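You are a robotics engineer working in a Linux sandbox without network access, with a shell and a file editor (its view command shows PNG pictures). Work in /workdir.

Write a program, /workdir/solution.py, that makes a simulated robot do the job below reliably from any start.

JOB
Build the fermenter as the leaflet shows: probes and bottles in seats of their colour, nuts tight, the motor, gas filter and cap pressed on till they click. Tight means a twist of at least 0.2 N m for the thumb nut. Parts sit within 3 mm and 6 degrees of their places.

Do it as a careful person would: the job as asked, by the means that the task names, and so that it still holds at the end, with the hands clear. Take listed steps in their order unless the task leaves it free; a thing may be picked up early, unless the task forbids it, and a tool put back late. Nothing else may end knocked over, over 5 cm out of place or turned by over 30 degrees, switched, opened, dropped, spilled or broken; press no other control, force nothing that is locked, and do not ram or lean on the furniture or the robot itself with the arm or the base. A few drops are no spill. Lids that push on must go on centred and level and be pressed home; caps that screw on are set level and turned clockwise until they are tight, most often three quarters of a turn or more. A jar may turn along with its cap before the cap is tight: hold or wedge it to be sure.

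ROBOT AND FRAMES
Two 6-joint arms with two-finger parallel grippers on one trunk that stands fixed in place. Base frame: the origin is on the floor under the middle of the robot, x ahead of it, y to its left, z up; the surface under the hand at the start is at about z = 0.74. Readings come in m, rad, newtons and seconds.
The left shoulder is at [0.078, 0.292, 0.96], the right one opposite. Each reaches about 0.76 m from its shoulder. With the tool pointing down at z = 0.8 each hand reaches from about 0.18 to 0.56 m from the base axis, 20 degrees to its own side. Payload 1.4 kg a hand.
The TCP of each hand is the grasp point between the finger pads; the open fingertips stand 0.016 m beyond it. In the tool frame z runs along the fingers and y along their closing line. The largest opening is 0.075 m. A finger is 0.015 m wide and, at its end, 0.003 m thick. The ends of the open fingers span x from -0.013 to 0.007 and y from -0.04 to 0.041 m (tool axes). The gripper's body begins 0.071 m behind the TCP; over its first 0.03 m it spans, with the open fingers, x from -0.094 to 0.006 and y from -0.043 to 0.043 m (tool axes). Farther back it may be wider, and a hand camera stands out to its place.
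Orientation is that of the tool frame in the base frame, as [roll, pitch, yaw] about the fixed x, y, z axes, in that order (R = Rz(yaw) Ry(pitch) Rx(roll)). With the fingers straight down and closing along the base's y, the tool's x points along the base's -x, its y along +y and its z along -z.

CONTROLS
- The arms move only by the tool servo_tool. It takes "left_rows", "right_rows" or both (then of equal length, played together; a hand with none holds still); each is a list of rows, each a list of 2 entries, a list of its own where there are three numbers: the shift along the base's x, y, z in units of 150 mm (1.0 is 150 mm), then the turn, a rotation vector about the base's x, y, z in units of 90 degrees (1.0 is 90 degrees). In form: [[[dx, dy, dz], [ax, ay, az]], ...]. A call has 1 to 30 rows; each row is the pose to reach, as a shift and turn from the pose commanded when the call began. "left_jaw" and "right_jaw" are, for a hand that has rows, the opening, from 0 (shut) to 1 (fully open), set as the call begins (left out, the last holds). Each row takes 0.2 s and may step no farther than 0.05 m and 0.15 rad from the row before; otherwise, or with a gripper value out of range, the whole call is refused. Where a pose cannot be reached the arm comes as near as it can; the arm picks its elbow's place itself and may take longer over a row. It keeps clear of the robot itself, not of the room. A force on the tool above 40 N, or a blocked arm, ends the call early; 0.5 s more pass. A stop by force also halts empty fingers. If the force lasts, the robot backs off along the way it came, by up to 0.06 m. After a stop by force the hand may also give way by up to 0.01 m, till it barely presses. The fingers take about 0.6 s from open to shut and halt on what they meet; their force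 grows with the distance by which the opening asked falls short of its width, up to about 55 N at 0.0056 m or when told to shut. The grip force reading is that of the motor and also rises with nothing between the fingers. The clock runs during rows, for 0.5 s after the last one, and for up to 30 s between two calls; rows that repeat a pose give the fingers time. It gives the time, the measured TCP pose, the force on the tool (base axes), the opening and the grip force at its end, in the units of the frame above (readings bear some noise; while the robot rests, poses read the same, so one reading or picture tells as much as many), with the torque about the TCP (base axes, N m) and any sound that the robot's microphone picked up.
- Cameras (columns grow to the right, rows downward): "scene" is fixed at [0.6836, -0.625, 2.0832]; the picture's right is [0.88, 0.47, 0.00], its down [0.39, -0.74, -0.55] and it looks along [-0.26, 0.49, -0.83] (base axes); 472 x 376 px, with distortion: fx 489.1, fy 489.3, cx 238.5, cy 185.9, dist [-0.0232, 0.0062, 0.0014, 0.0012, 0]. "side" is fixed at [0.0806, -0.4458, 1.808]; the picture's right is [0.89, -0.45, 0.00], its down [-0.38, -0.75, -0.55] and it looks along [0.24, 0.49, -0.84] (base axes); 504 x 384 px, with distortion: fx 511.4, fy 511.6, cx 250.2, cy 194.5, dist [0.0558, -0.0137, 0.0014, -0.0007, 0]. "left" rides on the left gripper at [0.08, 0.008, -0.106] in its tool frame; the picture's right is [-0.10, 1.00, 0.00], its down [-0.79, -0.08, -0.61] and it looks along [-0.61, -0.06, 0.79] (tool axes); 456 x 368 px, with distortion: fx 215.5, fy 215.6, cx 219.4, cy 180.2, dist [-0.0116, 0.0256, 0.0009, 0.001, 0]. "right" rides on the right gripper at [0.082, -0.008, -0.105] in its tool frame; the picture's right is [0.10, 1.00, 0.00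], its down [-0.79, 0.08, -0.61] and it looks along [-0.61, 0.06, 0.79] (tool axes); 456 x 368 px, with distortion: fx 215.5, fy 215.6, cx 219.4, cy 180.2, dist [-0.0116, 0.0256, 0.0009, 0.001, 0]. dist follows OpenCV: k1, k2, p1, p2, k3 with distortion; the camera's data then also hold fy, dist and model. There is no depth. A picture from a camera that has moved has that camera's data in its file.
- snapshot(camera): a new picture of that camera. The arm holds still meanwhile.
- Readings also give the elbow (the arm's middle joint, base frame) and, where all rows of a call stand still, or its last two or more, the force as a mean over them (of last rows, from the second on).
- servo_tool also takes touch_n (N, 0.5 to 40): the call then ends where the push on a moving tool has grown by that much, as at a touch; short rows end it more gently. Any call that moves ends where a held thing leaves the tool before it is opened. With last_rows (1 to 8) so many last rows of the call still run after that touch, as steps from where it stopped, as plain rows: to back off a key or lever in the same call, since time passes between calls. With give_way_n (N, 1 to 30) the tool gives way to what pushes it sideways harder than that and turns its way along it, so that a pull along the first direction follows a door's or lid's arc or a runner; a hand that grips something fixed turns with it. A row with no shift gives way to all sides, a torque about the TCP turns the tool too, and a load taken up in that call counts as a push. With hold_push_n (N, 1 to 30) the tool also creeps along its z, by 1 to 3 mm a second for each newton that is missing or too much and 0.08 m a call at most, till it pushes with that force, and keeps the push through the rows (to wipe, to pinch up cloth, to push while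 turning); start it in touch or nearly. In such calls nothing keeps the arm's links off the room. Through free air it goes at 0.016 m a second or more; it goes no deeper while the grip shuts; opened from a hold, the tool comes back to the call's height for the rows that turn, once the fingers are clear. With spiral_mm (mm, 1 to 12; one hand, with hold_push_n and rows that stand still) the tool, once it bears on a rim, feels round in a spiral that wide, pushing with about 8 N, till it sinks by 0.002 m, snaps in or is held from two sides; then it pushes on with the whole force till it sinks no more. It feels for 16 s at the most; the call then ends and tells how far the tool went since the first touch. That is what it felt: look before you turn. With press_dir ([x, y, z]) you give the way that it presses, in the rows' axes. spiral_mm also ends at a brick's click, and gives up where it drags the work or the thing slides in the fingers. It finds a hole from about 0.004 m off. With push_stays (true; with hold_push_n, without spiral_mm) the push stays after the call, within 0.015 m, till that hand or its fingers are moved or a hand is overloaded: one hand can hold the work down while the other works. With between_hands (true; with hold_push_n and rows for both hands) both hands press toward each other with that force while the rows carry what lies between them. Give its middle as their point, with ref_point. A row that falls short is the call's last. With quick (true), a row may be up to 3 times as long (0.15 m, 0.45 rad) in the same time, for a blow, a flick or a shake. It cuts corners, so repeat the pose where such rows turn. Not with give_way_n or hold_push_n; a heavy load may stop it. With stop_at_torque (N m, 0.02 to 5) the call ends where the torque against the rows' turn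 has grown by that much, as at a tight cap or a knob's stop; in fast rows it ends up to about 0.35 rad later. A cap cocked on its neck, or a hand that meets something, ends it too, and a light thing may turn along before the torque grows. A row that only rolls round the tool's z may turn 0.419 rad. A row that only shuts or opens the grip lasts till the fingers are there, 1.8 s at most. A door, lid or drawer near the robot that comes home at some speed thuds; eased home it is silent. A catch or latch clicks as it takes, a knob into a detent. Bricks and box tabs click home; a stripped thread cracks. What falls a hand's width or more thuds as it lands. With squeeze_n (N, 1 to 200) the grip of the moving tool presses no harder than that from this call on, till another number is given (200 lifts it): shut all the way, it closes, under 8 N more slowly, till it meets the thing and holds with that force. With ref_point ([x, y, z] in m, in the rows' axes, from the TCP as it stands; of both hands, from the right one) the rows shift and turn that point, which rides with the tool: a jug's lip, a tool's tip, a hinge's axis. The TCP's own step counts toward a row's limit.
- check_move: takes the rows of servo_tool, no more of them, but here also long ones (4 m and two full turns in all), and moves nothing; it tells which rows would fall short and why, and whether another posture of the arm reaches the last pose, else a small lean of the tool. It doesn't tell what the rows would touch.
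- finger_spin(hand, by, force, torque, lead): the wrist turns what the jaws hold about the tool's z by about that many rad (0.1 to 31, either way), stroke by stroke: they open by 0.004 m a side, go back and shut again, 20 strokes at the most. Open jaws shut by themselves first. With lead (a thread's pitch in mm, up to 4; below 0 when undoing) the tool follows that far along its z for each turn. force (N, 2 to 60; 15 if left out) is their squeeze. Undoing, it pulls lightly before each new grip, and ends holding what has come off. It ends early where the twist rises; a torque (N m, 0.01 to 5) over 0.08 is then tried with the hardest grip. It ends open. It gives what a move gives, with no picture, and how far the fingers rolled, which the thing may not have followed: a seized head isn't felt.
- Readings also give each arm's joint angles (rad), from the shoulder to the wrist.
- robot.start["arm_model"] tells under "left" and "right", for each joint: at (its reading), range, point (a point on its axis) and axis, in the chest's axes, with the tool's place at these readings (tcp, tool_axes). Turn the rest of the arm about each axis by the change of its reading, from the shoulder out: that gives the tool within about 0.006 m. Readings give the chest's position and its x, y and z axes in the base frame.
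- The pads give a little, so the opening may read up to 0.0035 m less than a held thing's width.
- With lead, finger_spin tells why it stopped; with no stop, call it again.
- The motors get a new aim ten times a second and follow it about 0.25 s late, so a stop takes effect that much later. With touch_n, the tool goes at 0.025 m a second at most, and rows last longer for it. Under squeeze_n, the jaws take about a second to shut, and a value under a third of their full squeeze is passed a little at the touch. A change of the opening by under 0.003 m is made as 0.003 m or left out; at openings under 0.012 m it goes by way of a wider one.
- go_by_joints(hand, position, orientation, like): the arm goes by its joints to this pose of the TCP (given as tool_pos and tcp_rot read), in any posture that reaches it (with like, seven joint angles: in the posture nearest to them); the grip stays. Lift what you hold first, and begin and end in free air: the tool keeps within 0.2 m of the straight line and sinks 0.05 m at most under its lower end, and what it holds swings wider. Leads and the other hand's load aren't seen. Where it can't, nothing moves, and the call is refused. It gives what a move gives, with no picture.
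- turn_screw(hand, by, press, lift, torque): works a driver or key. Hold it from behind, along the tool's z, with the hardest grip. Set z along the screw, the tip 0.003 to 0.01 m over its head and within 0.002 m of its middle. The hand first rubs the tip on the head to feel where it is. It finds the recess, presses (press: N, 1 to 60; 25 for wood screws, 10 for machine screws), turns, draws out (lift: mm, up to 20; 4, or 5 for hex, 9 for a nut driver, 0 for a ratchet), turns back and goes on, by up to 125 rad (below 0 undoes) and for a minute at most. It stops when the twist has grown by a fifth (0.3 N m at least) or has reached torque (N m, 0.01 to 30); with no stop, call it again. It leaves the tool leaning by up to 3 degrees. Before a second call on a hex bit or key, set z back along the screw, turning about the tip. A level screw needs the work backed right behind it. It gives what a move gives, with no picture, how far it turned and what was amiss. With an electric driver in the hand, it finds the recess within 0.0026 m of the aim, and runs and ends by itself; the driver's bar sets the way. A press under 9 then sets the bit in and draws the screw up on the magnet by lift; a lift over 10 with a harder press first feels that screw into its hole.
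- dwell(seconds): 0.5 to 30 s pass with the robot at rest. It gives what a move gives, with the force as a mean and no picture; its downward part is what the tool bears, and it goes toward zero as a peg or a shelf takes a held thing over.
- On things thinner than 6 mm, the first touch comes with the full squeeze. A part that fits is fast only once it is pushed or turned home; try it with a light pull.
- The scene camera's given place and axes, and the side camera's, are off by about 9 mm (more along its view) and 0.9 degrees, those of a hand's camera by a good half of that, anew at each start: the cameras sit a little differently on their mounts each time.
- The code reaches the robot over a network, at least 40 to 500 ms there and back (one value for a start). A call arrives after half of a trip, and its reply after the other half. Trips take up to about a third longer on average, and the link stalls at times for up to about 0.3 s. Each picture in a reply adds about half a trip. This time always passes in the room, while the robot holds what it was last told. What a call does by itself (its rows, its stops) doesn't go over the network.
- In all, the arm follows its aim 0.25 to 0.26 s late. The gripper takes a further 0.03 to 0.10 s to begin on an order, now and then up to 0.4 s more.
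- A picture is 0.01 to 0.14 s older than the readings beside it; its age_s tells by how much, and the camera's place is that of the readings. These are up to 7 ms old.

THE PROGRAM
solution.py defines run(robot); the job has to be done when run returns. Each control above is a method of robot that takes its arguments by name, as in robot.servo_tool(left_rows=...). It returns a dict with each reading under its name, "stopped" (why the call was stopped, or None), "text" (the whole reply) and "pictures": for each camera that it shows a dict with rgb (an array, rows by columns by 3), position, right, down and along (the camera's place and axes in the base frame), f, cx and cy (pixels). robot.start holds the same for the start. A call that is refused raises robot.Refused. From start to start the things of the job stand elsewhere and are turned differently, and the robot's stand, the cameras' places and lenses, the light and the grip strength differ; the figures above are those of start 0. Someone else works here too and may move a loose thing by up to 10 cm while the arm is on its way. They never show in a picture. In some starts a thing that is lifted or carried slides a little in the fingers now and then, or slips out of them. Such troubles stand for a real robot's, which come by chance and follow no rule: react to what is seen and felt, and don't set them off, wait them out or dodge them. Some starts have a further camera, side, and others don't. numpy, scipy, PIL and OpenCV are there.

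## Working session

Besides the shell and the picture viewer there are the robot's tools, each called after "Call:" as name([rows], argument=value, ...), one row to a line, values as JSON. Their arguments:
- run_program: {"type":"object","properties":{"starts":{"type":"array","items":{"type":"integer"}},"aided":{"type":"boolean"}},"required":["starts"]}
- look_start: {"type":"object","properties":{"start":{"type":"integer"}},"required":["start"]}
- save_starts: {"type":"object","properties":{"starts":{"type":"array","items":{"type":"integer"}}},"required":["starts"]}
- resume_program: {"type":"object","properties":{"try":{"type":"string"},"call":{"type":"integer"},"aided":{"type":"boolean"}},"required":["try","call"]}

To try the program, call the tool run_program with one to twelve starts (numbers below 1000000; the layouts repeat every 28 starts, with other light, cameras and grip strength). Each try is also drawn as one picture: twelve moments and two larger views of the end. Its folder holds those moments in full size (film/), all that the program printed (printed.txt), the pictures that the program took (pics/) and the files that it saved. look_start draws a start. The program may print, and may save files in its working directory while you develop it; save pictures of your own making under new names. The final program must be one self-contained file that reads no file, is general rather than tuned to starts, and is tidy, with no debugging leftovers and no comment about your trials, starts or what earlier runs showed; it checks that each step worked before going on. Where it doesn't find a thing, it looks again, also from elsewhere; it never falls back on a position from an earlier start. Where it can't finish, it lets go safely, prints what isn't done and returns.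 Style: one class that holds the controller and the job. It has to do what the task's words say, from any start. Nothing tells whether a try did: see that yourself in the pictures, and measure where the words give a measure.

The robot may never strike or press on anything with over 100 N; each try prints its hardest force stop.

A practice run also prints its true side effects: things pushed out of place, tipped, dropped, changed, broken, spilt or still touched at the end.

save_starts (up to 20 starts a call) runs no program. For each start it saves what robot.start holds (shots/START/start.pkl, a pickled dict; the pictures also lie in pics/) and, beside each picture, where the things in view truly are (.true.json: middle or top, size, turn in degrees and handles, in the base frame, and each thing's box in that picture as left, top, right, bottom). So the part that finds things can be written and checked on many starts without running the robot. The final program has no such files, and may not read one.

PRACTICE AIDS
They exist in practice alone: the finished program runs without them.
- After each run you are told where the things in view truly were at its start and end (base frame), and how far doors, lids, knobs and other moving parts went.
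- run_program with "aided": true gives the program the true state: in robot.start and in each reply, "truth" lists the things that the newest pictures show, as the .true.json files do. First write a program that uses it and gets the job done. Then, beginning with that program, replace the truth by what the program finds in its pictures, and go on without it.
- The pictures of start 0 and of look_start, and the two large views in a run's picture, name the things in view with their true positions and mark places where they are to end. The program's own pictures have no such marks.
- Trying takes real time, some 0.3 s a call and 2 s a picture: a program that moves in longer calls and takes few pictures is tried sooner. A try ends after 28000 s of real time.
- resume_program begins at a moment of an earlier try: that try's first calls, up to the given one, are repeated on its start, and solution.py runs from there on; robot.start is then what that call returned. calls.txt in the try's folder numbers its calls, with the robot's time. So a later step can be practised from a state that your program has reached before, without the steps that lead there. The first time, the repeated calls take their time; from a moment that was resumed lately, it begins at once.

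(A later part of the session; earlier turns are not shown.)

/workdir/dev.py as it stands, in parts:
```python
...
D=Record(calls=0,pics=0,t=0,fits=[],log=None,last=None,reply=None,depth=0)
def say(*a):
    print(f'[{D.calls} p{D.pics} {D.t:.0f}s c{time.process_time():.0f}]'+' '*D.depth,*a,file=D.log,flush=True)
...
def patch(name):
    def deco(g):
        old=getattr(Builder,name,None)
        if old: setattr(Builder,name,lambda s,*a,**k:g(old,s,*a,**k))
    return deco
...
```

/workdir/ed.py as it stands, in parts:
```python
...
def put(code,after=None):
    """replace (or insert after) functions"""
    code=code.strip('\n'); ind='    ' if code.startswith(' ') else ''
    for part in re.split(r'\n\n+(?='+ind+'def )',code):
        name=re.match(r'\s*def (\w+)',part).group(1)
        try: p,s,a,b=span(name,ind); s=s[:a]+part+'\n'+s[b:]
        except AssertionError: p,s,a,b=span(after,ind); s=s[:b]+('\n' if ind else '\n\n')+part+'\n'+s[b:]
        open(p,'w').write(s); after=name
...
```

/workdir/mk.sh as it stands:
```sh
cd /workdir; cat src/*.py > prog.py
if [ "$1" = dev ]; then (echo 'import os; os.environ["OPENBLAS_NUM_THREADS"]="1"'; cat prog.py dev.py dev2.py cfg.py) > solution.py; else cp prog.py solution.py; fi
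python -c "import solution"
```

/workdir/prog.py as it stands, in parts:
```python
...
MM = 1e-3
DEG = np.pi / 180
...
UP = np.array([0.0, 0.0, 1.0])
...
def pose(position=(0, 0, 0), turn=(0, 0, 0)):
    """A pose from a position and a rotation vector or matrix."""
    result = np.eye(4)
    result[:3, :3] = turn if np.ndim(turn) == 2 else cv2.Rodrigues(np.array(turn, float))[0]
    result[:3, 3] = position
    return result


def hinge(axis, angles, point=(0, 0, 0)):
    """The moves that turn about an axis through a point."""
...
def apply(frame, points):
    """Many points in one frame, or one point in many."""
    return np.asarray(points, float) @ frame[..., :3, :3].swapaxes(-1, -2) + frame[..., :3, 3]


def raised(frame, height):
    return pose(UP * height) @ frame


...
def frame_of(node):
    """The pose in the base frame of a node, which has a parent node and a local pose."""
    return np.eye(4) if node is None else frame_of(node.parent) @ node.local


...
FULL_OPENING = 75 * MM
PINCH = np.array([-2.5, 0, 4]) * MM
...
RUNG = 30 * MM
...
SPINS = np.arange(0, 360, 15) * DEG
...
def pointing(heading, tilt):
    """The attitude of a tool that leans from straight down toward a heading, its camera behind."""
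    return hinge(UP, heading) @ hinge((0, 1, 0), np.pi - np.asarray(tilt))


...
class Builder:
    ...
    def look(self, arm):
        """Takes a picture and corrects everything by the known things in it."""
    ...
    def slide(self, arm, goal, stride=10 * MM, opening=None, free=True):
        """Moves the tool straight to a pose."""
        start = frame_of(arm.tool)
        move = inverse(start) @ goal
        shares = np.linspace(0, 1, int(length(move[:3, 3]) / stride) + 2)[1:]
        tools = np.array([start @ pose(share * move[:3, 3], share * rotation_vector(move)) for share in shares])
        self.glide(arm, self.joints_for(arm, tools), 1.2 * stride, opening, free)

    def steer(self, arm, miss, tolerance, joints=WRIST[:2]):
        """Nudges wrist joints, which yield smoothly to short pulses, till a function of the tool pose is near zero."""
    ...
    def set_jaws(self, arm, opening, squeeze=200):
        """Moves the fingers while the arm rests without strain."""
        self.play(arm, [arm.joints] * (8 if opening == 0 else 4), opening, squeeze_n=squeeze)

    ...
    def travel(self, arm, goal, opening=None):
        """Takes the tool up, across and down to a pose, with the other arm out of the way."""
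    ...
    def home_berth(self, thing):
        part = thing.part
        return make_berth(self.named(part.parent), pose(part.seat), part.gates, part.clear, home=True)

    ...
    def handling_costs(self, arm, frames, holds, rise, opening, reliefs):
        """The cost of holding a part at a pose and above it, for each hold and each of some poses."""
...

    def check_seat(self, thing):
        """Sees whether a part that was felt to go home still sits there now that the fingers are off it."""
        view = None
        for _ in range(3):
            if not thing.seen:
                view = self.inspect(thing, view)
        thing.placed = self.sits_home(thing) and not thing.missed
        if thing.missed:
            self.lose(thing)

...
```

```bash
cd /workdir && cat dev.py dev2.py cfg.py; cat resume.txt; cat mv.py; ls runs/028_start113; grep -n "STEP\|STATE" runs/028_start113/log.txt | head -8
```

```text
# ================= development wrapper
import pickle, time, traceback, sys, os
np.set_printoptions(precision=1, suppress=True, linewidth=200)
cv2.setNumThreads(1)
TRUE={'vessel':'culture vessel','cage':'baffle cage','ring':'sealing ring','head':'fermenter head','nut':'thumb nut','stirrer':'stirrer','green tube':'green gas tube','black tube':'black sampling tube','blue probe':'blue acidity probe','yellow probe':'yellow temperature probe','motor':'stirrer motor','condenser':'red condenser','filter':'gas filter','acid bottle':'acid bottle','alkali bottle':'alkali bottle','vial':'inoculum vial'}
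D=Record(calls=0,pics=0,t=0,fits=[],log=None,last=None,reply=None,depth=0)
def say(*a):
    print(f'[{D.calls} p{D.pics} {D.t:.0f}s c{time.process_time():.0f}]'+' '*D.depth,*a,file=D.log,flush=True)
class Spy:
    def __init__(s,r): s.r=r; s.start=r.start; s.Refused=r.Refused
    def __getattr__(s,n):
        def f(**k):
            D.calls+=1
            try: o=getattr(s.r,n)(**k)
            except s.Refused as e: say('REFUSED',n,e); raise
            D.t=o.get('time_s',D.t)
            if D.t>TMAX: say('TIME OUT'); raise SystemExit
            if n=='snapshot': D.pics+=1; D.last=o
            else:
                D.reply=o
                odd=[(x,o[x]) for x in o if not x.startswith(('left_','right_','chest','left joints allow','right joints allow')) and x not in('text','time_s','pictures','truth','stops so far') and o[x] is not None]
                if odd: say('REPLY',str(odd)[:300])
                pickle.dump((D.calls,n,k,{x:v for x,v in o.items() if x not in('pictures','text')}),D.cf); D.cf.flush()
            return o
        return f
def patch(name):
    def deco(g):
        old=getattr(Builder,name,None)
        if old: setattr(Builder,name,lambda s,*a,**k:g(old,s,*a,**k))
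    return deco
@patch('observe')
def _(old,s,arm,view,thing,*a,**k):
    f0=frame_of(thing); c0=view.camera; sp=s.spread_in_view(arm,thing,f0)[1]
    fit=old(s,arm,view,thing,*a,**k); D.fits.append(dict(name=thing.name,i=s.things.index(thing),f0=f0,c0=c0,spread=sp,play=thing.play,fit=fit)); return fit
@patch('look')
def _(old,s,arm,*a,**k):
    D.fits=[]
    try: return old(s,arm,*a,**k)
    finally:
        p=dict(D.last['pictures'][arm.name]); p['rgb']=cv2.imencode('.png',np.asarray(p['rgb'],np.uint8))[1]
        pickle.dump(dict(n=D.pics,call=D.calls,arm=arm.name,pic=p,camera=frame_of(arm.camera),tool=frame_of(arm.tool),opening=arm.opening,joints=arm.joints,held=arm.held and s.things.index(arm.held),things=[(t.name,frame_of(t),t.known) for t in s.things],fits=D.fits,truth=D.last.get('truth')),D.lf); D.lf.flush()
        say('look',arm.name[0],' '.join(f"{f['name'][:6]}:{f['fit'].support:.2f}/{f['fit'].evidence:.0f}/{getattr(f['fit'],'shift',0):.1f}" for f in D.fits if f['fit'].evidence))
@patch('weigh')
def _(old,s,thing,*a):
    r=old(s,thing,*a); r.w=r.score; D.w.append(r); return r
@patch('locate')
def _(old,s,thing,*a,**k):
    D.w=[]; r=old(s,thing,*a,**k); c=apply(frame_of(thing),(0,0,thing.shape.height/2))
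    e=[c-np.array(t['centre']) for t in D.truth if t['name']==TRUE.get(thing.name)]
    say('locate',thing.name,r,*[f'{x.score:.2f}({x.w:.2f})@{x.frame[0,3]*1e3:.0f},{x.frame[1,3]*1e3:.0f},t{np.arccos(x.frame[2,2].clip(-1,1))/DEG:.0f}' for x in sorted(D.w,key=lambda x:-x.score)[:3]],'err',min(e,key=length)*1e3 if e and r else ''); return r
def dump(s,name):
    d=dict(s.__dict__); d.pop('robot'); d['views']=[]; pickle.dump((d,D.calls,D.pics),open(name,'wb'))
#DEV2
def run(robot):
    D.log=open('log.txt','w'); D.lf=open('looks.pkl','wb'); D.cf=open('calls.pkl','wb')
    st=int(os.getcwd().split('start')[-1].split('_')[0]); D.start=st; sys.path.append('/workdir'); from lay import truth; D.truth=truth(st%28)
    D.B=np.array([t for t in D.truth if 'yellow' in t['name']][0]['centre'])+(-.10025,.24835,-.09)
    try:
        if robot.start.get('time_s',1)>0.5:
            s=Builder.__new__(Builder); d,D.calls,D.pics=pickle.load(open(open('/workdir/resume.txt').read().strip(),'rb')); s.__dict__.update(d); s.robot=Spy(robot)
            for t,p in zip(s.parts,LEAFLET): t.part=p
            for t in s.things: t.shape=SHAPES[t.name]
            resumed(s)
        else:
            s=Builder(Spy(robot)); s.build()
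    except SystemExit: pass
    except Exception: say('EXC',traceback.format_exc())
    import resource; say('END mem',resource.getrusage(0).ru_maxrss//1000)
def tr(s,thing):
    T=[t for t in (D.last.get('truth') or []) if t['name']==TRUE.get(thing.name)]
    if not T: return ''
    c=apply(frame_of(thing),(0,0,thing.shape.height/2)); t=min(T,key=lambda t:length(c-t['centre']))
    return f"TRUE {(np.array(t['handles'][0] if thing.name=='head' and 0 else t['centre'])-D.B)*1e3} z {np.array(t['foot_top_z'])*1e3-740} tilt {t['tilt']} yaw {t['yaw']} est {apply(inverse(frame_of(s.base)),c)*1e3}"
def att(T): z=T[:3,2]; return f'{T[:3,3]*1e3} tilt {np.arccos(-z[2])/DEG:.0f} hd {np.arctan2(-T[0,1],T[1,1])/DEG:.0f}'
def six(T): return f'{T[:3,3]*1e3}{rotation_vector(T)*1e3}'
def arm_state(a): return f'op {a.opening*1e3:.1f} F {np.array(a.force)} M {a.moment}'
@patch('prepare')
def _(old,s,*a):
    r=old(s,*a)
    for a in s.arms: say(a.name,'off',a.offsets*1e3,'stand',(apply(a.stand.local,a.chain.points[0])-a.chain.points[0])*1e3,rotation_vector(a.stand.local)*1e3,'flange',six(a.flange.local),'drag',a.drag.ravel())
    say('base',six(frame_of(s.base)),'rack',s.rack.local[:3,3]*1e3,'leaflet',six(s.leaflet.local)); return r
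@patch('assemble')
def _(old,s):
    dump(s,'stateA.pkl'); say('==== ASSEMBLE')
    if STOP==0: raise SystemExit
    if before(s): return
    old(s); say('==== ALL DONE'); after(s)
@patch('persist')
def _(old,s,thing,action,*a):
    if action.__name__!='fit': return old(s,thing,action,*a)
    if thing.done: return
    i=s.parts.index(thing); dump(s,f'state{i}.pkl'); say('==== STEP',i,thing.name)
    if i>=STOP: raise SystemExit
    D.t0=D.t
    try: return old(s,thing,action,*a)
    except (RuntimeError,TimeoutError) as e:
        say('PRINT GAVE UP',thing.name)
        if i<4: raise SystemExit
        D.t0=1e9; s.retire()
@patch('carry')
def _(old,s,thing,m,*a):
    say('plan',thing.name,m.arm.name,f'cost {m.cost:.1f}','held' if m.arm.held else att(frame_of(thing)@m.hold),m.opening,'home' if m.berth.home else frame_of(m.berth)[:3,3]*1e3); return old(s,thing,m,*a)
@patch('turn')
def _(old,s,arm,tools,opening=None,**k):
    r=old(s,arm,tools,opening,**k)
    if not opening: say(' turned',opening,apply(frame_of(arm.tool)-tools[-1],PINCH)*1e3,f'q6 {arm.joints[5]:.3f}',(arm.aim-arm.joints)*1e3,arm_state(arm),D.reply[arm.name+'_finger_force'])
    return r
@patch('screw')
def _(old,s,nut,*a):
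    say('screw',s.parts.index(nut),a); r=old(s,nut,*a); say('SCREWED',r,s.place_in(s.home_berth(nut),nut)*1e3,tr(s,nut),'| head',tr(s,s.parts[3])); return r
@patch('recover')
def _(old,s,thing,*a):
    r=old(s,thing,*a); say('RECOVERED',thing.known,tr(s,thing)); return r
def print(*a,**k):
    import builtins
    if 'file' not in k: say('PRINT',*a)
    else: builtins.print(*a,**k)
@patch('slide')
def _(old,s,arm,goal,*a,**k):
    r=old(s,arm,goal,*a,**k); say(' slide err',(frame_of(arm.tool)-goal)[:3,3]*1e3,arm_state(arm)); return r
@patch('cross')
def _(old,s,arm,goal,*a,**k):
    r=old(s,arm,goal,*a,**k); say(' cross',arm.name[0],att(goal),'err',(frame_of(arm.tool)-goal)[:3,3]*1e3); return r
@patch('steer')
def _(old,s,arm,miss,*a,**k):
    m=miss(frame_of(arm.tool)); c=D.calls; r=old(s,arm,miss,*a,**k); say(' steer',m*1e3,'->',miss(frame_of(arm.tool))*1e3,D.calls-c); return r
@patch('set_jaws')
def _(old,s,arm,*a,**k):
    r=old(s,arm,*a,**k); say(' jaws',a[:1],arm_state(arm),D.reply[arm.name+'_finger_force']); return r
@patch('bring')
def _(old,s,arm,berth,*a): D.berth=berth; return old(s,arm,berth,*a)
def inb(s,t): P=inverse(frame_of(D.berth))@frame_of(t); return f'in berth {P[:3,3]*1e3} axis {P[:2,2]*1e3}'
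@patch('dip')
def _(old,s,arm,*a):
    q=arm.joints; r=old(s,arm,*a); say(' dip',*((inb(s,arm.held),'gates',np.array([e for _,e in D.berth.gates])*1e3) if arm.held else ()),f'want {a[1]*1e3:.1f}','dq',(arm.joints-q)*1e3,arm_state(arm)); return r
@patch('press')
def _(old,s,arm,*a):
    r=old(s,arm,*a); say(' press',a,s.clicked,inb(s,arm.held) if arm.held else '',arm_state(arm)); return r
@patch('check_hold')
def _(old,s,arm,*a):
    t=arm.held; l=t.local; r=old(s,arm,*a); say(' hold moved',six(pose(-PINCH)@t.local@inverse(l)@pose(PINCH)),tr(s,t)); return r
@patch('let_go')
def _(old,s,arm,*a):
    t=arm.held; r=old(s,arm,*a); say(' LET GO',t.name,t.seen,inb(s,t),tr(s,t)); return r
def resumed(s): s.assemble()
@patch('plan_fishing')
def _(old,s,nut):
    f=old(s,nut); say('FISH',f and (f.probe.name,f.move.arm.name,round(f.move.cost),round(f.cost),(frame_of(f.end)-frame_of(nut))[:2,3]*1e3)); return f
@patch('search')
def _(old,s,t):
    say('SEARCH',t.name)
    if D.t-getattr(D,'t0',1e9)>500: raise TimeoutError
    r=old(s,t); say('FOUND',t.name,'axis',frame_of(t)[:3,2]*100,tr(s,t)); return r
@patch('inspect')
def _(old,s,t,*a):
    r=old(s,t,*a); say('INSPECTED',t.name,t.seen,t.missed); return r
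STOP=19; TMAX=3800
DROPS={}
def after(s): pass
def before(s): pass
@patch('bring')
def _(old,s,arm,berth,*a):
    D.drop=DROPS.get(D.start,{}).pop(s.parts.index(arm.held),None) if berth.home else None
    return old(s,arm,berth,*a)
D.drop=None
@patch('play')
def _(old,s,arm,aims,*a,**k):
    if D.drop is None or not arm.held: return old(s,arm,aims,*a,**k)
    n=max(int(D.drop*(len(aims)-3)),1); D.drop=None; say('INJECT',arm.held.name,n,len(aims))
    old(s,arm,aims[:n]); old(s,arm,aims[n:n+3],arm.opening+.005); old(s,arm,[arm.aim]*5,0)
    raise RuntimeError('injected slip')
/workdir/runs/015_start27/state4.pkl
"""mv.py 'run:n,n run:n' cols scale [raw|both] [crop]"""
from ov import *
ims=[]; s=float(sys.argv[3]); crop=[eval(a) for a in sys.argv[4:] if ',' in a]
for a in sys.argv[1].split():
    r,ns=a.split(':'); r=r.replace('/','_start'); L=looks('runs/'+r)
    for n in eval(f'[{ns}]'):
        for raw in ([True,False] if 'both' in sys.argv else ['raw' in sys.argv]): ims.append(draw(L[n],s,raw,crop and crop[0]))
cv2.imwrite('v/a.png',grid(ims,int(sys.argv[2])))
calls.pkl
calls.txt
film
film.png
log.txt
looks.pkl
pics
printed.txt
solution.py
state0.pkl
state1.pkl
state10.pkl
state11.pkl
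state12.pkl
state13.pkl
state14.pkl
state15.pkl
state16.pkl
state17.pkl
state18.pkl
state2.pkl
state3.pkl
state4.pkl
state5.pkl
state6.pkl
state7.pkl
state8.pkl
state9.pkl
stateA.pkl
92:[66 p25 208s c49] ==== STEP 0 vessel
123:[96 p31 267s c53] ==== STEP 1 cage
154:[123 p37 311s c58] ==== STEP 2 ring
179:[147 p42 349s c63] ==== STEP 3 head
208:[174 p48 392s c66] ==== STEP 4 nut
252:[224 p55 515s c70] ==== STEP 5 nut
298:[279 p62 643s c74] ==== STEP 6 nut
424:[409 p81 908s c84] ==== STEP 7 stirrer
```

```bash
cd /workdir && sed -n 123,154p runs/028_start113/log.txt | cut -c1-220; python mv.py "028/113:32,33,36,37" 2 2 raw
```

```text
[96 p31 267s c53] ==== STEP 1 cage
[96 p31 267s c54] plan cage left cost 0.1 [463.1 571.9 833.5] tilt 5 hd -45 0.0235 home
[98 p31 274s c54]  cross l [463.1 571.9 868.1] tilt 5 hd -45 err [-1.9  2.  -1.9]
[99 p32 274s c54] look l base:0.57/228/0.5 cage:0.74/298/0.7 ring:0.69/25/1.2 head:0.82/65/2.0
[100 p32 277s c54]  slide err [-2.1  1.2 -2.9] op 24.0 F [-1.7  0.7 -0.7] M [0.03, -0.04, 0.0]
[101 p32 278s c54]  dip want -2.9 dq [-0.9 -2.8  0.5 -1.6  0.9 -0.6] op 24.0 F [ 3.   2.1 -2. ] M [-0.02, 0.01, -0.02]
[103 p32 280s c54]  steer [-1.6  1.5] -> [0.3 0.5] 2
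[104 p32 282s c54]  dip want -2.9 dq [ 0.3 -2.7  1.6 -0.8  0.5  0.4] op 24.0 F [ 3.5  2.2 -0.6] M [-0.02, -0.01, -0.02]
[105 p32 284s c54]  jaws (0,) op 7.2 F [0.3 0.3 0.2] M [-0.01, -0.01, -0.03] 46.7
[106 p32 286s c54]  slide err [-1.  -0.4 -4.2] op 7.2 F [ 2.8  1.  -0.3] M [-0.03, 0.05, 0.01]
[107 p33 286s c55] look l base:0.56/221/0.9 cage:0.77/274/1.1 ring:0.70/19/0.2 head:0.78/44/2.0
[107 p33 286s c55]  hold moved [-0.2  0.1  0.6][10.7 -4.2 10.5] TRUE [116.3 449.6  68. ] z [ 23. 113.] tilt 1 yaw -105.0 est [115.8 451.2  69.1]
[108 p33 292s c55]  cross l [335.1 140.7 964.5] tilt 6 hd -74 err [-0.1  0.3 -2.8]
[109 p34 292s c56] look l base:0.50/251/0.4 rack:0.74/42/0.1 vessel:0.57/71/0.3 cage:0.54/153/0.3 stirre:0.55/5/0.1
[109 p34 292s c56]  hold moved [ 0.  -0.2  0. ][-1.1  0.6 -1. ] TRUE [  0.3  -2.3 174. ] z [129. 218.] tilt 0 yaw -135.0 est [ -0.7  -1.2 174.9]
[110 p34 294s c56]  dip in berth [  0.3  -1.5 104.7] axis [ 3.9 12.9] gates [100.] want 4.8 dq [ 1.2 13.7  2.7 -2.3 -1.   0.2] op 7.2 F [-1.1  0.9 -1. ] M [-0.04, 0.06, 0.0]
[112 p34 297s c56]  steer [-0.4 -2.6] -> [0.4 0.7] 2
[113 p35 297s c56] look l base:0.51/256/0.5 rack:0.68/40/0.1 vessel:0.57/78/0.3 cage:0.51/151/0.1 stirre:0.62/5/0.1
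[113 p35 297s c56]  hold moved [ 0.  -0.1  0. ][-0.7 -0.4 -0.7] TRUE [  2.3  -2.3 169. ] z [124. 214.] tilt 1 yaw -135.0 est [  1.2  -1.4 170.4]
[113 p35 297s c56]  steer [-0.1  0.5] -> [-0.1  0.5] 0
[114 p35 299s c56]  dip in berth [-1.5 -1.4 92.9] axis [24.2 32.8] gates [100.] want 12.3 dq [-0.3 38.   0.3 -0.2 -1.3 -0.8] op 7.2 F [-1.9  0.2 -1.1] M [-0.01, 0.04, -0.02]
[115 p35 301s c56]  slide err [ 0.1 -1.5 -1.8] op 7.2 F [ 0.7 -0.9 -0.6] M [-0.01, 0.05, -0.02]
[116 p35 303s c56]  slide err [ 0.2 -1.3  0.5] op 7.2 F [ 0.6 -1.3 -0.6] M [0.01, 0.06, 0.0]
[117 p35 305s c57]  slide err [-1.8 -0.4  0.9] op 7.2 F [-0.6 -0.5  0.4] M [-0.01, 0.06, 0.0]
[118 p36 305s c57] look l base:0.44/337/0.5 rack:0.79/4/0.1 vessel:0.58/79/0.5 cage:0.50/167/0.6 nut:0.61/22/0.1 filter:0.45/8/0.1
[118 p36 305s c57]  hold moved [ 0.  -0.  -0.1][ 0.8  3.  -0.5] TRUE [-0.7 -2.3 90. ] z [ 45. 134.] tilt 0 yaw -135.0 est [-1.7 -1.3 91.3]
[120 p36 308s c57]  steer [-1.8 -0.9] -> [-0.1  0.4] 2
[121 p36 309s c57]  jaws (0.0112,) op 11.0 F [-0.2  0.2  0.5] M [0.0, 0.03, 0.03] 0.0
[122 p36 311s c57]  slide err [-0.2  0.3 -1.8] op 11.0 F [ 0.2  0.3 -0.9] M [0.0, 0.04, 0.0]
[123 p37 311s c58] look l base:0.43/313/0.5 rack:0.65/10/0.1 vessel:0.74/105/0.6 cage:0.33/122/2.1 nut:0.65/22/0.3 filter:0.58/28/0.2
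[123 p37 311s c58]  LET GO cage False in berth [-0.4 -0.1  0. ] axis [ 1.7 -4.8] TRUE [ 1.3  1.7 64. ] z [ 20. 108.] tilt 0 yaw -135.0 est [-0.2 -0.6 65.1]
[123 p37 311s c58] ==== STEP 2 ring
```

View /workdir/v/a.png

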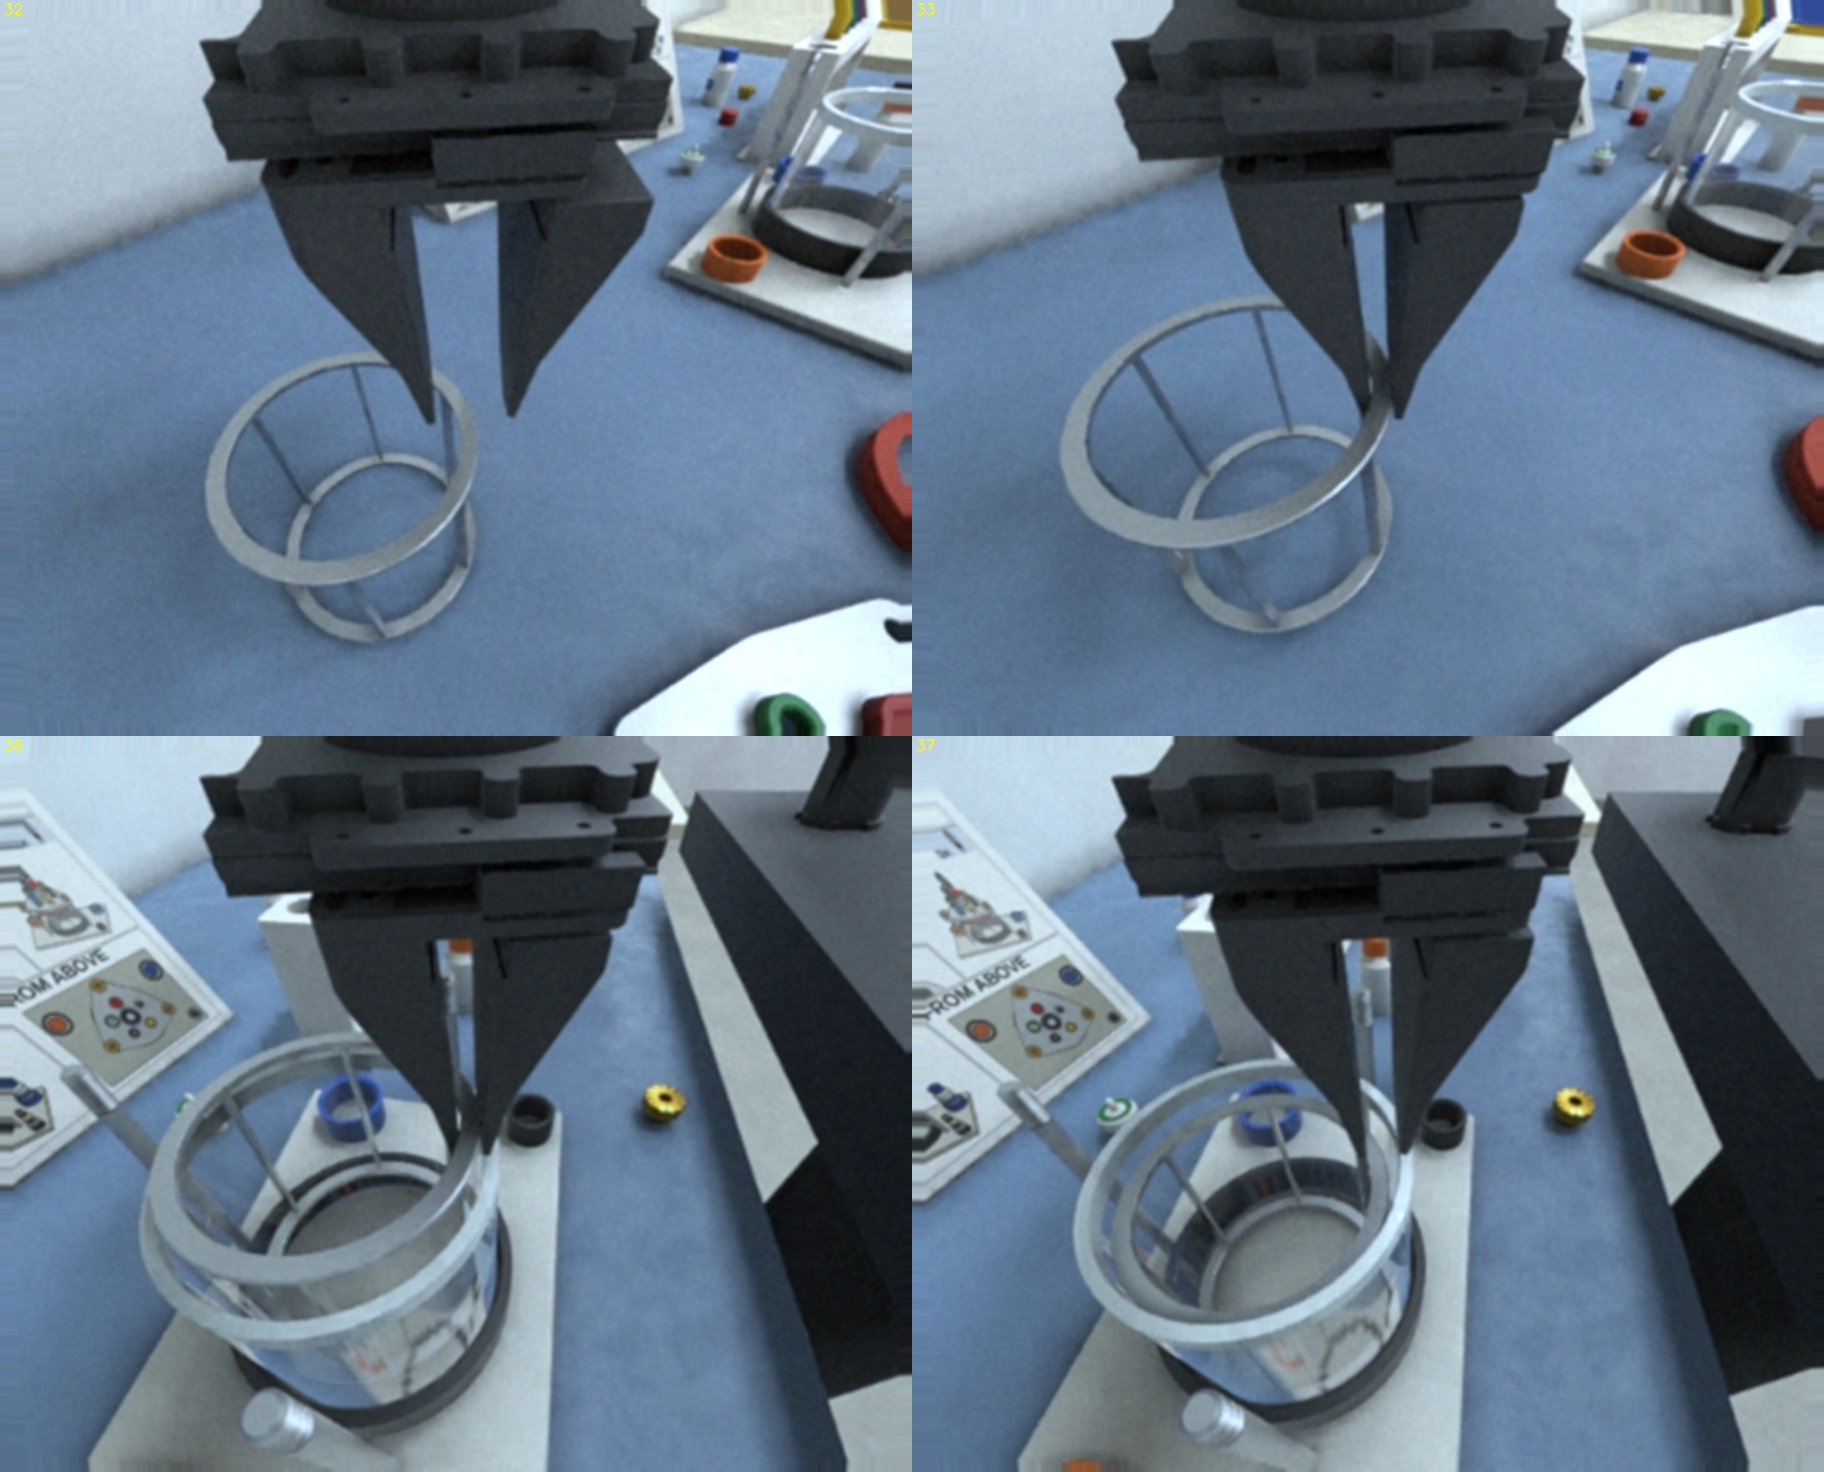

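```bash
cd /workdir && grep -n "def top_view" -A52 src/d_vision.py; grep -n "^MARGINS" -B3 -A3 src/*.py; sed -n 120,126p runs/028_start113/calls.txt; cat ed.py
```

```text
148:def top_view(shape, frame):
149-    """The map cells that a shape covers, with its height and paint in each."""
150-    corners = apply(frame, box(*np.c_[shape.low, shape.high].ravel()))
151-    (x0, y0), (x1, y1) = map_cells(corners.min(0)), map_cells(corners.max(0))
152-    cells = np.mgrid[x0:x1 + 1, y0:y1 + 1].reshape(2, -1).T
153-    eye = frame[:3, 3] + 30 * UP
154-    rays = np.c_[(cells * CELL + MAP_CORNER - eye[:2]) / 30, -np.ones(len(cells))]
155-    with np.errstate(all="ignore"):
156-        depth, paint, _ = cast_shape(shape, apply(inverse(frame), eye), rays @ frame[:3, :3])
157-    hit = np.isfinite(depth)
158-    return cells[hit], eye[2] - depth[hit], paint[hit]
159-
160-
161-def map_cells(points):
162-    return np.clip(((points[..., :2] - MAP_CORNER) / CELL + 0.5).astype(int), 0, np.subtract(MAP_SIZE, 1))
163-
164-
165-def heights_at(relief, points):
166-    cells = map_cells(points)
167-    return relief[cells[..., 0], cells[..., 1]]
168-
169-
170-# ---------------------------------------------------------------- pictures
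171-
172-def project(view, points):
173-    return points[..., :2] / np.maximum(points[..., 2:], 1e-3) * view.focal + view.centre
174-
175-
176-def pixel_rays(view, pixels):
177-    return np.c_[(pixels - view.centre) / view.focal, np.ones(len(pixels))]
178-
179-
180-def in_picture(view, pixels, margin=0):
181-    return ((pixels >= margin) & (pixels <= view.size - 1 - margin)).all(-1)
182-
183-
184-def sample(image, pixels):
185-    """Image values at a two-dimensional array of pixel places."""
186-    return cv2.remap(image, pixels.astype(np.float32), None, cv2.INTER_LINEAR, borderMode=cv2.BORDER_REPLICATE)
187-
188-
189-def camera_pose(picture):
190-    axes = np.transpose([picture[key] for key in ("right", "down", "along")])
191-    return pose(picture["position"], Rotation.from_matrix(axes).as_matrix())
192-
193-
194-def make_view(picture):
195-    """An undistorted picture with its colours as (log brightness, red, blue) against the table's."""
196-    focal = np.array([picture["f"], picture.get("fy", picture["f"])])
197-    centre = np.array([picture["cx"], picture["cy"]])
198-    matrix = np.array([[focal[0], 0, centre[0]], [0, focal[1], centre[1]], [0, 0, 1]])
199-    rgb = np.asarray(picture["rgb"], np.float32)
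200-    size = rgb.shape[1::-1]
src/d_vision.py-6-MAP_CORNER = np.array([-0.1, -0.8])
src/d_vision.py-7-MAP_SIZE = (520, 880)
src/d_vision.py-8-WORK_AREA = (0.15, -0.66), (0.78, 0.84)
src/d_vision.py:9:MARGINS = np.array([0, 2, 4, 8, 16, 28]) * MM
src/d_vision.py-10-
src/d_vision.py-11-
src/d_vision.py-12-def make_shape(lathes=(), blocks=()):
120 308.0 s servo_tool
121 309.4 s servo_tool
122 311.0 s servo_tool
123 311.1 s snapshot
124 312.8 s go_by_joints
125 317.9 s servo_tool
126 317.9 s snapshot
import re,glob
def find(key):
    r=[p for p in sorted(glob.glob('/workdir/src/*.py')) if key in open(p).read()]
    assert len(r)==1,(key,r); return r[0]
def rep(a,b,n=1):
    p=find(a); s=open(p).read(); assert s.count(a)==n,(a,s.count(a)); open(p,'w').write(s.replace(a,b))
def span(name,ind):
    key=f'\n{ind}def {name}('; p=find(key); s=open(p).read(); a=s.index(key)+1
    m=re.search(r'\n\n+'+(' {0,4}' if ind else '')+r'\S',s[a:]); b=a+m.start()+1 if m else len(s)
    return p,s,a,b
def put(code,after=None):
    """replace (or insert after) functions"""
    code=code.strip('\n'); ind='    ' if code.startswith(' ') else ''
    for part in re.split(r'\n\n+(?='+ind+'def )',code):
        name=re.match(r'\s*def (\w+)',part).group(1)
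        try: p,s,a,b=span(name,ind); s=s[:a]+part+'\n'+s[b:]
        except AssertionError: p,s,a,b=span(after,ind); s=s[:b]+('\n' if ind else '\n\n')+part+'\n'+s[b:]
        open(p,'w').write(s); after=name
def cut(name,ind='    '):
    p,s,a,b=span(name,ind); open(p,'w').write(s[:a].rstrip('\n')+'\n'+s[b:])
```

```bash
cd /workdir && cp cfg.py old/cfg_drops.py && python - <<'E'
from ed import *
put('''
    def centre(self, thing):
        """Centres a hollow part that slid into its place, by spreading the fingers in it one way and then across."""
        berth, reliefs, opening = self.home_berth(thing), self.reliefs(), FULL_OPENING - 22 * MM
        holds = pose(UP * (thing.shape.height - 4 * MM)) @ pointing(0, np.arange(-10, 31, 5) * DEG) @ pose(-PINCH)
        costs = np.array([self.handling_costs(arm, frame_of(berth) @ hinge(UP, SPINS), holds, 2 * RUNG, opening, reliefs)
                          for arm in self.arms]) + 20 * holds[:, 0, 2:3] ** 2
        first = (costs.min((0, 1)) + np.roll(costs.min((0, 1)), 6)).argmin()
        for spin in (first, first - 6):
            side, hold = np.unravel_index(costs[..., spin].argmin(), costs.shape[:2])
            say('centre',side,hold,spin,costs[side,hold,spin])
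            arm, hold = self.arms[side], hinge(UP, SPINS[spin]) @ holds[hold]
            self.travel(arm, raised(frame_of(berth) @ hold, 45 * MM), opening)
            self.look(arm)
            self.slide(arm, frame_of(berth) @ hold, 7 * MM)
            self.look(arm)
            self.steer(arm, lambda tool: apply(tool - frame_of(berth) @ hold, PINCH)[:2], 0.5 * MM)
            self.set_jaws(arm, FULL_OPENING, 10)
            self.look(arm)
            self.set_jaws(arm, opening)
            self.look(arm)
            self.slide(arm, raised(frame_of(arm.tool), 45 * MM), free=False)
''','check_seat')
E
cat >> cfg.py <<'E'
@patch('look')
def _(old,s,arm,*a,**k):
    r=old(s,arm,*a,**k)
    T={t['name']:t for t in D.last.get('truth') or []}
    if s.parts[1].placed and not s.parts[2].placed and 'baffle cage' in T and 'culture vessel' in T:
        c,v=T['baffle cage'],T['culture vessel']; R=frame_of(arm.tool)[:3,:3]
        say('  CAGE off(tool xy)',((np.array(c['centre'])-v['centre'])*(1e3,1e3,0)@R)[:2],'tilt',c['tilt'],'cage',(c['centre']-D.B)*1e3,'vessel',(v['centre']-D.B)*1e3,'est',((apply(frame_of(s.parts[1]),UP*.087)-apply(frame_of(s.parts[0]),UP*.092))*1e3@R)[:2])
    return r
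def resumed(s):
    for _ in range(2): s.centre(s.parts[1])
E
echo /workdir/runs/028_start113/state2.pkl > resume.txt; ./mk.sh dev
```

```text
(no output)
```

Call:
resume_program(try="028_start113", call=123, aided=true)

```text
start 113: the program ran to its end; ended at 381 s after 46 calls; force stops 0; side effects: none; picture: runs/029_start113/film.png
truly, at the start (base frame, m): culture vessel middle [0.499, 0.446, 0.792], turned -151.0 degrees; baffle cage middle [0.497, 0.604, 0.784], turned -101.0 degrees; sealing ring middle [0.249, 0.385, 0.748], turned -91.0 degrees; fermenter head middle [0.281, 0.553, 0.755], turned -176.0 degrees; stirrer middle [0.343, -0.023, 0.812], turned -168.0 degrees; blue acidity probe middle [0.481, -0.188, 0.83], turned -90.0 degrees; yellow temperature probe middle [0.481, -0.098, 0.83], turned -90.0 degrees; black sampling tube middle [0.481, -0.278, 0.823], turned -90.0 degrees; green gas tube middle [0.481, -0.143, 0.827], turned -90.0 degrees; red condenser middle [0.481, -0.233, 0.886], turned -90.0 degrees; acid bottle middle [0.389, -0.128, 0.778], turned 41.0 degrees; alkali bottle middle [0.618, -0.233, 0.778], turned 96.0 degrees; inoculum vial middle [0.271, -0.216, 0.772], turned 88.0 degrees; thumb nut middle [0.289, -0.168, 0.749], turned -127.0 degrees; thumb nut middle [0.223, -0.004, 0.749], turned 132.0 degrees; thumb nut middle [0.588, -0.3, 0.749], turned -123.0 degrees
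truly, at the end (base frame, m): culture vessel middle [0.381, 0.149, 0.807], turned 119.0 degrees; baffle cage middle [0.381, 0.149, 0.804], turned -136.0 degrees; sealing ring middle [0.249, 0.385, 0.748], turned -91.0 degrees; fermenter head middle [0.281, 0.553, 0.755], turned -176.0 degrees; stirrer middle [0.343, -0.023, 0.812], turned -168.0 degrees; blue acidity probe middle [0.481, -0.188, 0.83], turned -90.0 degrees; yellow temperature probe middle [0.481, -0.098, 0.83], turned -90.0 degrees; black sampling tube middle [0.481, -0.278, 0.823], turned -90.0 degrees; green gas tube middle [0.481, -0.143, 0.827], turned -90.0 degrees; red condenser middle [0.481, -0.233, 0.886], turned -90.0 degrees; acid bottle middle [0.389, -0.128, 0.778], turned 41.0 degrees; alkali bottle middle [0.618, -0.233, 0.778], turned 96.0 degrees; inoculum vial middle [0.271, -0.216, 0.772], turned 88.0 degrees; thumb nut middle [0.289, -0.168, 0.749], turned -127.0 degrees; thumb nut middle [0.223, -0.004, 0.749], turned 132.0 degrees; thumb nut middle [0.588, -0.3, 0.749], turned -123.0 degrees
```

```bash
cd /workdir && cut -c1-170 runs/029_start113/log.txt
```

```text
[123 p37 0s c1] centre 0 3 5 1.2526124986439064
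[125 p37 316s c1]  cross l [378.7 150.4 893.7] tilt 5 hd -15 err [-1.3 -1.1 -0.3]
[126 p38 316s c1] look l base:0.54/472/0.4 rack:0.78/113/0.2 vessel:0.73/104/0.3 cage:0.35/122/1.8 stirre:0.60/52/0.4 yellow:0.76/32/0.7 green :0.68/41/0.4 blue p:0.63/38
[126 p38 316s c1]   CAGE off(tool xy) [-0.2  3.2] tilt 0 cage [ 1.3  1.7 64. ] vessel [ 0.3 -1.3 67. ] est [0.5 0.1]
[127 p38 319s c1]  slide err [ 1.6 -1.9  3. ] op 53.0 F [-0.4  0.8  0. ] M [-0.03, 0.01, -0.03]
[128 p39 319s c2] look l base:0.53/495/0.8 rack:0.77/105/0.4 vessel:0.63/90/0.4 cage:0.41/109/2.5 stirre:0.56/32/0.2 yellow:0.76/42/0.1 green :0.71/40/0.3 blue p:0.57/22/
[128 p39 319s c2]   CAGE off(tool xy) [-0.2  3.2] tilt 0 cage [ 1.3  1.7 64. ] vessel [ 0.3 -1.3 67. ] est [1.2 2.6]
[130 p39 322s c2]  steer [ 2.3 -1.8] -> [-0.3  0.2] 2
[131 p39 323s c2]  jaws (0.075,) op 74.9 F [ 0.  -0.2 -0.2] M [0.02, 0.0, -0.01] 0.0
[132 p40 323s c2] look l base:0.52/496/0.6 rack:0.74/83/0.3 vessel:0.64/83/0.3 cage:0.29/110/0.5 stirre:0.56/32/0.1 yellow:0.77/27/0.2 green :0.69/40/0.3 blue p:0.56/21/0
[132 p40 323s c2]   CAGE off(tool xy) [-1.   0.3] tilt 0 cage [ 1.3 -1.3 64. ] vessel [ 0.3 -1.3 67. ] est [1.3 2.7]
[133 p40 325s c2]  jaws (0.053,) op 53.0 F [ 0.7 -0.8  0.2] M [0.0, 0.02, 0.0] 0.1
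[134 p41 325s c3] look l base:0.53/493/0.2 rack:0.75/104/0.1 vessel:0.62/81/0.1 cage:0.25/107/0.3 stirre:0.57/32/0.1 yellow:0.73/42/0.1 green :0.71/39/0.2 blue p:0.52/22/
[134 p41 325s c3]   CAGE off(tool xy) [-1.   0.3] tilt 0 cage [ 1.3 -1.3 64. ] vessel [ 0.3 -1.3 67. ] est [1.3 2.7]
[135 p41 328s c3]  slide err [-1.   0.2 -1.2] op 53.0 F [-0.2  0.4 -0.1] M [-0.01, -0.01, -0.01]
[135 p41 328s c3] centre 0 3 -1 1.2777389449697831
[136 p41 333s c3]  cross l [382.4 152.5 893.2] tilt 5 hd -105 err [-1.3  4.1 -0.4]
[137 p42 333s c3] look l base:0.48/328/0.3 rack:0.67/52/0.4 vessel:0.71/105/0.2 cage:0.34/119/1.5 stirre:0.68/10/0.2 filter:0.75/44/0.9 acid b:0.35/4/0.0
[137 p42 333s c3]   CAGE off(tool xy) [0.2 1. ] tilt 0 cage [ 1.3 -1.3 64. ] vessel [ 0.3 -1.3 67. ] est [ 2.6 -1.3]
[138 p42 336s c3]  slide err [1.5 0.4 1.4] op 53.0 F [0.  0.3 0. ] M [0.0, 0.02, 0.03]
[139 p43 336s c4] look l base:0.46/368/1.2 rack:0.80/39/0.6 vessel:0.54/81/0.1 cage:0.16/114/0.4 stirre:0.31/4/0.1 filter:0.81/51/0.6
[139 p43 336s c4]   CAGE off(tool xy) [0.3 1. ] tilt 0 cage [ 1.3 -1.3 64. ] vessel [ 0.3 -1.3 67. ] est [ 2.5 -1.4]
[142 p43 340s c4]  steer [ 1.8 -0.4] -> [-0.4 -0.1] 3
[143 p43 341s c4]  jaws (0.075,) op 73.4 F [-0.5 -0.1 -0.1] M [0.0, 0.02, 0.03] 0.0
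[144 p44 341s c4] look l base:0.49/375/0.7 rack:0.68/32/0.9 vessel:0.54/81/0.6 cage:0.22/117/0.8 stirre:0.29/4/0.1 filter:0.80/51/0.6
[144 p44 341s c4]   CAGE off(tool xy) [0. 0.] tilt 0 cage [ 0.3 -1.3 64. ] vessel [ 0.3 -1.3 67. ] est [ 2.5 -1.4]
[145 p44 344s c4]  jaws (0.053,) op 53.5 F [-0.3  0.1  0. ] M [-0.04, -0.03, -0.05] 0.1
[146 p45 344s c4] look l base:0.48/373/0.2 rack:0.79/41/0.8 vessel:0.54/81/0.2 cage:0.17/114/0.6 stirre:0.27/4/0.1 filter:0.81/51/0.4
[146 p45 344s c4]   CAGE off(tool xy) [0. 0.] tilt 0 cage [ 0.3 -1.3 64. ] vessel [ 0.3 -1.3 67. ] est [ 2.5 -1.4]
[147 p45 346s c4]  slide err [-0.6  0.  -2.5] op 53.5 F [ 1.1  0.  -0.9] M [0.0, -0.03, -0.01]
[147 p45 346s c5] centre 0 2 7 3.030057879440839
[149 p45 353s c5]  cross l [379.3 149.1 893.6] tilt 0 hd 15 err [-2.5 -1.7 -1.4]
[150 p46 353s c5] look l base:0.56/468/0.9 rack:0.76/86/0.3 vessel:0.74/99/0.2 cage:0.21/118/0.5 ring:0.75/38/0.4 stirre:0.47/28/0.3 yellow:0.38/4/0.1 filter:0.55/12/0.1
[150 p46 353s c5]   CAGE off(tool xy) [0. 0.] tilt 0 cage [ 0.3 -1.3 64. ] vessel [ 0.3 -1.3 67. ] est [-0.1  3. ]
[151 p46 356s c5]  slide err [ 0.6 -1.7  1.1] op 53.5 F [ 0.1 -0.4 -0.1] M [0.01, 0.03, 0.04]
[152 p47 356s c6] look l base:0.56/458/0.4 rack:0.73/54/0.2 vessel:0.58/72/0.2 cage:0.20/109/0.6 stirre:0.36/22/0.4 filter:0.80/5/0.2
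[152 p47 356s c6]   CAGE off(tool xy) [0. 0.] tilt 0 cage [ 0.3 -1.3 64. ] vessel [ 0.3 -1.3 67. ] est [-0.1  3. ]
[154 p47 359s c6]  steer [ 0.7 -2. ] -> [-0.3 -0. ] 2
[155 p47 360s c6]  jaws (0.075,) op 72.5 F [0.2 0.  0.5] M [0.03, 0.0, -0.04] 0.0
[156 p48 360s c6] look l base:0.54/463/0.2 rack:0.74/49/0.2 vessel:0.55/72/0.1 cage:0.21/116/0.7 ring:0.00/6/0.0 stirre:0.39/21/0.5
[156 p48 360s c6]   CAGE off(tool xy) [0. 0.] tilt 0 cage [ 0.3 -1.3 64. ] vessel [ 0.3 -1.3 67. ] est [-0.1  3. ]
[157 p48 362s c6]  jaws (0.053,) op 53.3 F [ 0.1 -0.5  0.5] M [0.02, 0.01, 0.0] 0.1
[158 p49 362s c6] look l base:0.54/459/0.2 rack:0.73/49/0.3 vessel:0.57/73/0.1 cage:0.20/109/0.6 ring:0.00/6/0.0 stirre:0.41/21/0.3 filter:0.80/6/0.0
[158 p49 362s c6]   CAGE off(tool xy) [0. 0.] tilt 0 cage [ 0.3 -1.3 64. ] vessel [ 0.3 -1.3 67. ] est [-0.1  3. ]
[159 p49 365s c6]  slide err [-0.7  0.  -2.1] op 53.3 F [ 1.  -0.5 -0.2] M [0.01, 0.03, -0.03]
[159 p49 365s c6] centre 0 4 1 1.7684678643463423
[160 p49 370s c7]  cross l [380.9 152.8 893.1] tilt 10 hd -75 err [-0.1  2.5 -0.1]
[161 p50 370s c7] look l base:0.45/284/0.8 rack:0.89/26/0.3 vessel:0.75/109/0.8 cage:0.23/116/0.9 nut:0.66/20/0.5 green :0.64/4/0.0 filter:0.63/13/0.1
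[161 p50 370s c7]   CAGE off(tool xy) [0. 0.] tilt 0 cage [ 0.3 -1.3 64. ] vessel [ 0.3 -1.3 67. ] est [2.7 0.2]
[162 p50 373s c7]  slide err [ 1.  -0.2  0.8] op 53.3 F [-0.1  1.  -0.9] M [0.03, -0.02, -0.02]
[163 p51 373s c7] look l base:0.46/312/0.6 rack:0.60/5/0.2 vessel:0.57/89/0.4 cage:0.34/94/1.1 nut:0.67/22/1.0 filter:0.61/11/0.1
[163 p51 373s c7]   CAGE off(tool xy) [0. 0.] tilt 0 cage [ 0.3 -1.3 64. ] vessel [ 0.3 -1.3 67. ] est [2.7 0.1]
[164 p51 375s c7]  steer [ 1.  -0.4] -> [0.1 0. ] 1
[165 p51 376s c7]  jaws (0.075,) op 74.2 F [ 0.   1.9 -0.6] M [-0.01, 0.03, -0.01] 0.0
[166 p52 376s c8] look l base:0.46/321/0.4 rack:0.62/7/0.0 vessel:0.59/86/0.4 cage:0.36/92/1.3 nut:0.71/22/0.2 filter:0.51/6/0.1
[166 p52 376s c8]   CAGE off(tool xy) [0. 0.] tilt 0 cage [ 0.3 -1.3 64. ] vessel [ 0.3 -1.3 67. ] est [2.8 0.1]
[167 p52 378s c8]  jaws (0.053,) op 53.3 F [-0.3 -0.7 -0.4] M [-0.01, -0.03, -0.02] 0.0
[168 p53 378s c8] look l base:0.47/312/0.2 rack:0.66/5/0.1 vessel:0.56/86/0.3 cage:0.30/94/1.1 nut:0.73/22/0.1 filter:0.59/11/0.1
[168 p53 378s c8]   CAGE off(tool xy) [0. 0.] tilt 0 cage [ 0.3 -1.3 64. ] vessel [ 0.3 -1.3 67. ] est [2.8 0.1]
[169 p53 381s c8]  slide err [ 0.3 -0.4 -1.4] op 53.3 F [-0.1 -0.3 -0.1] M [-0.02, -0.04, -0.01]
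[169 p53 381s c8] END mem 135
```

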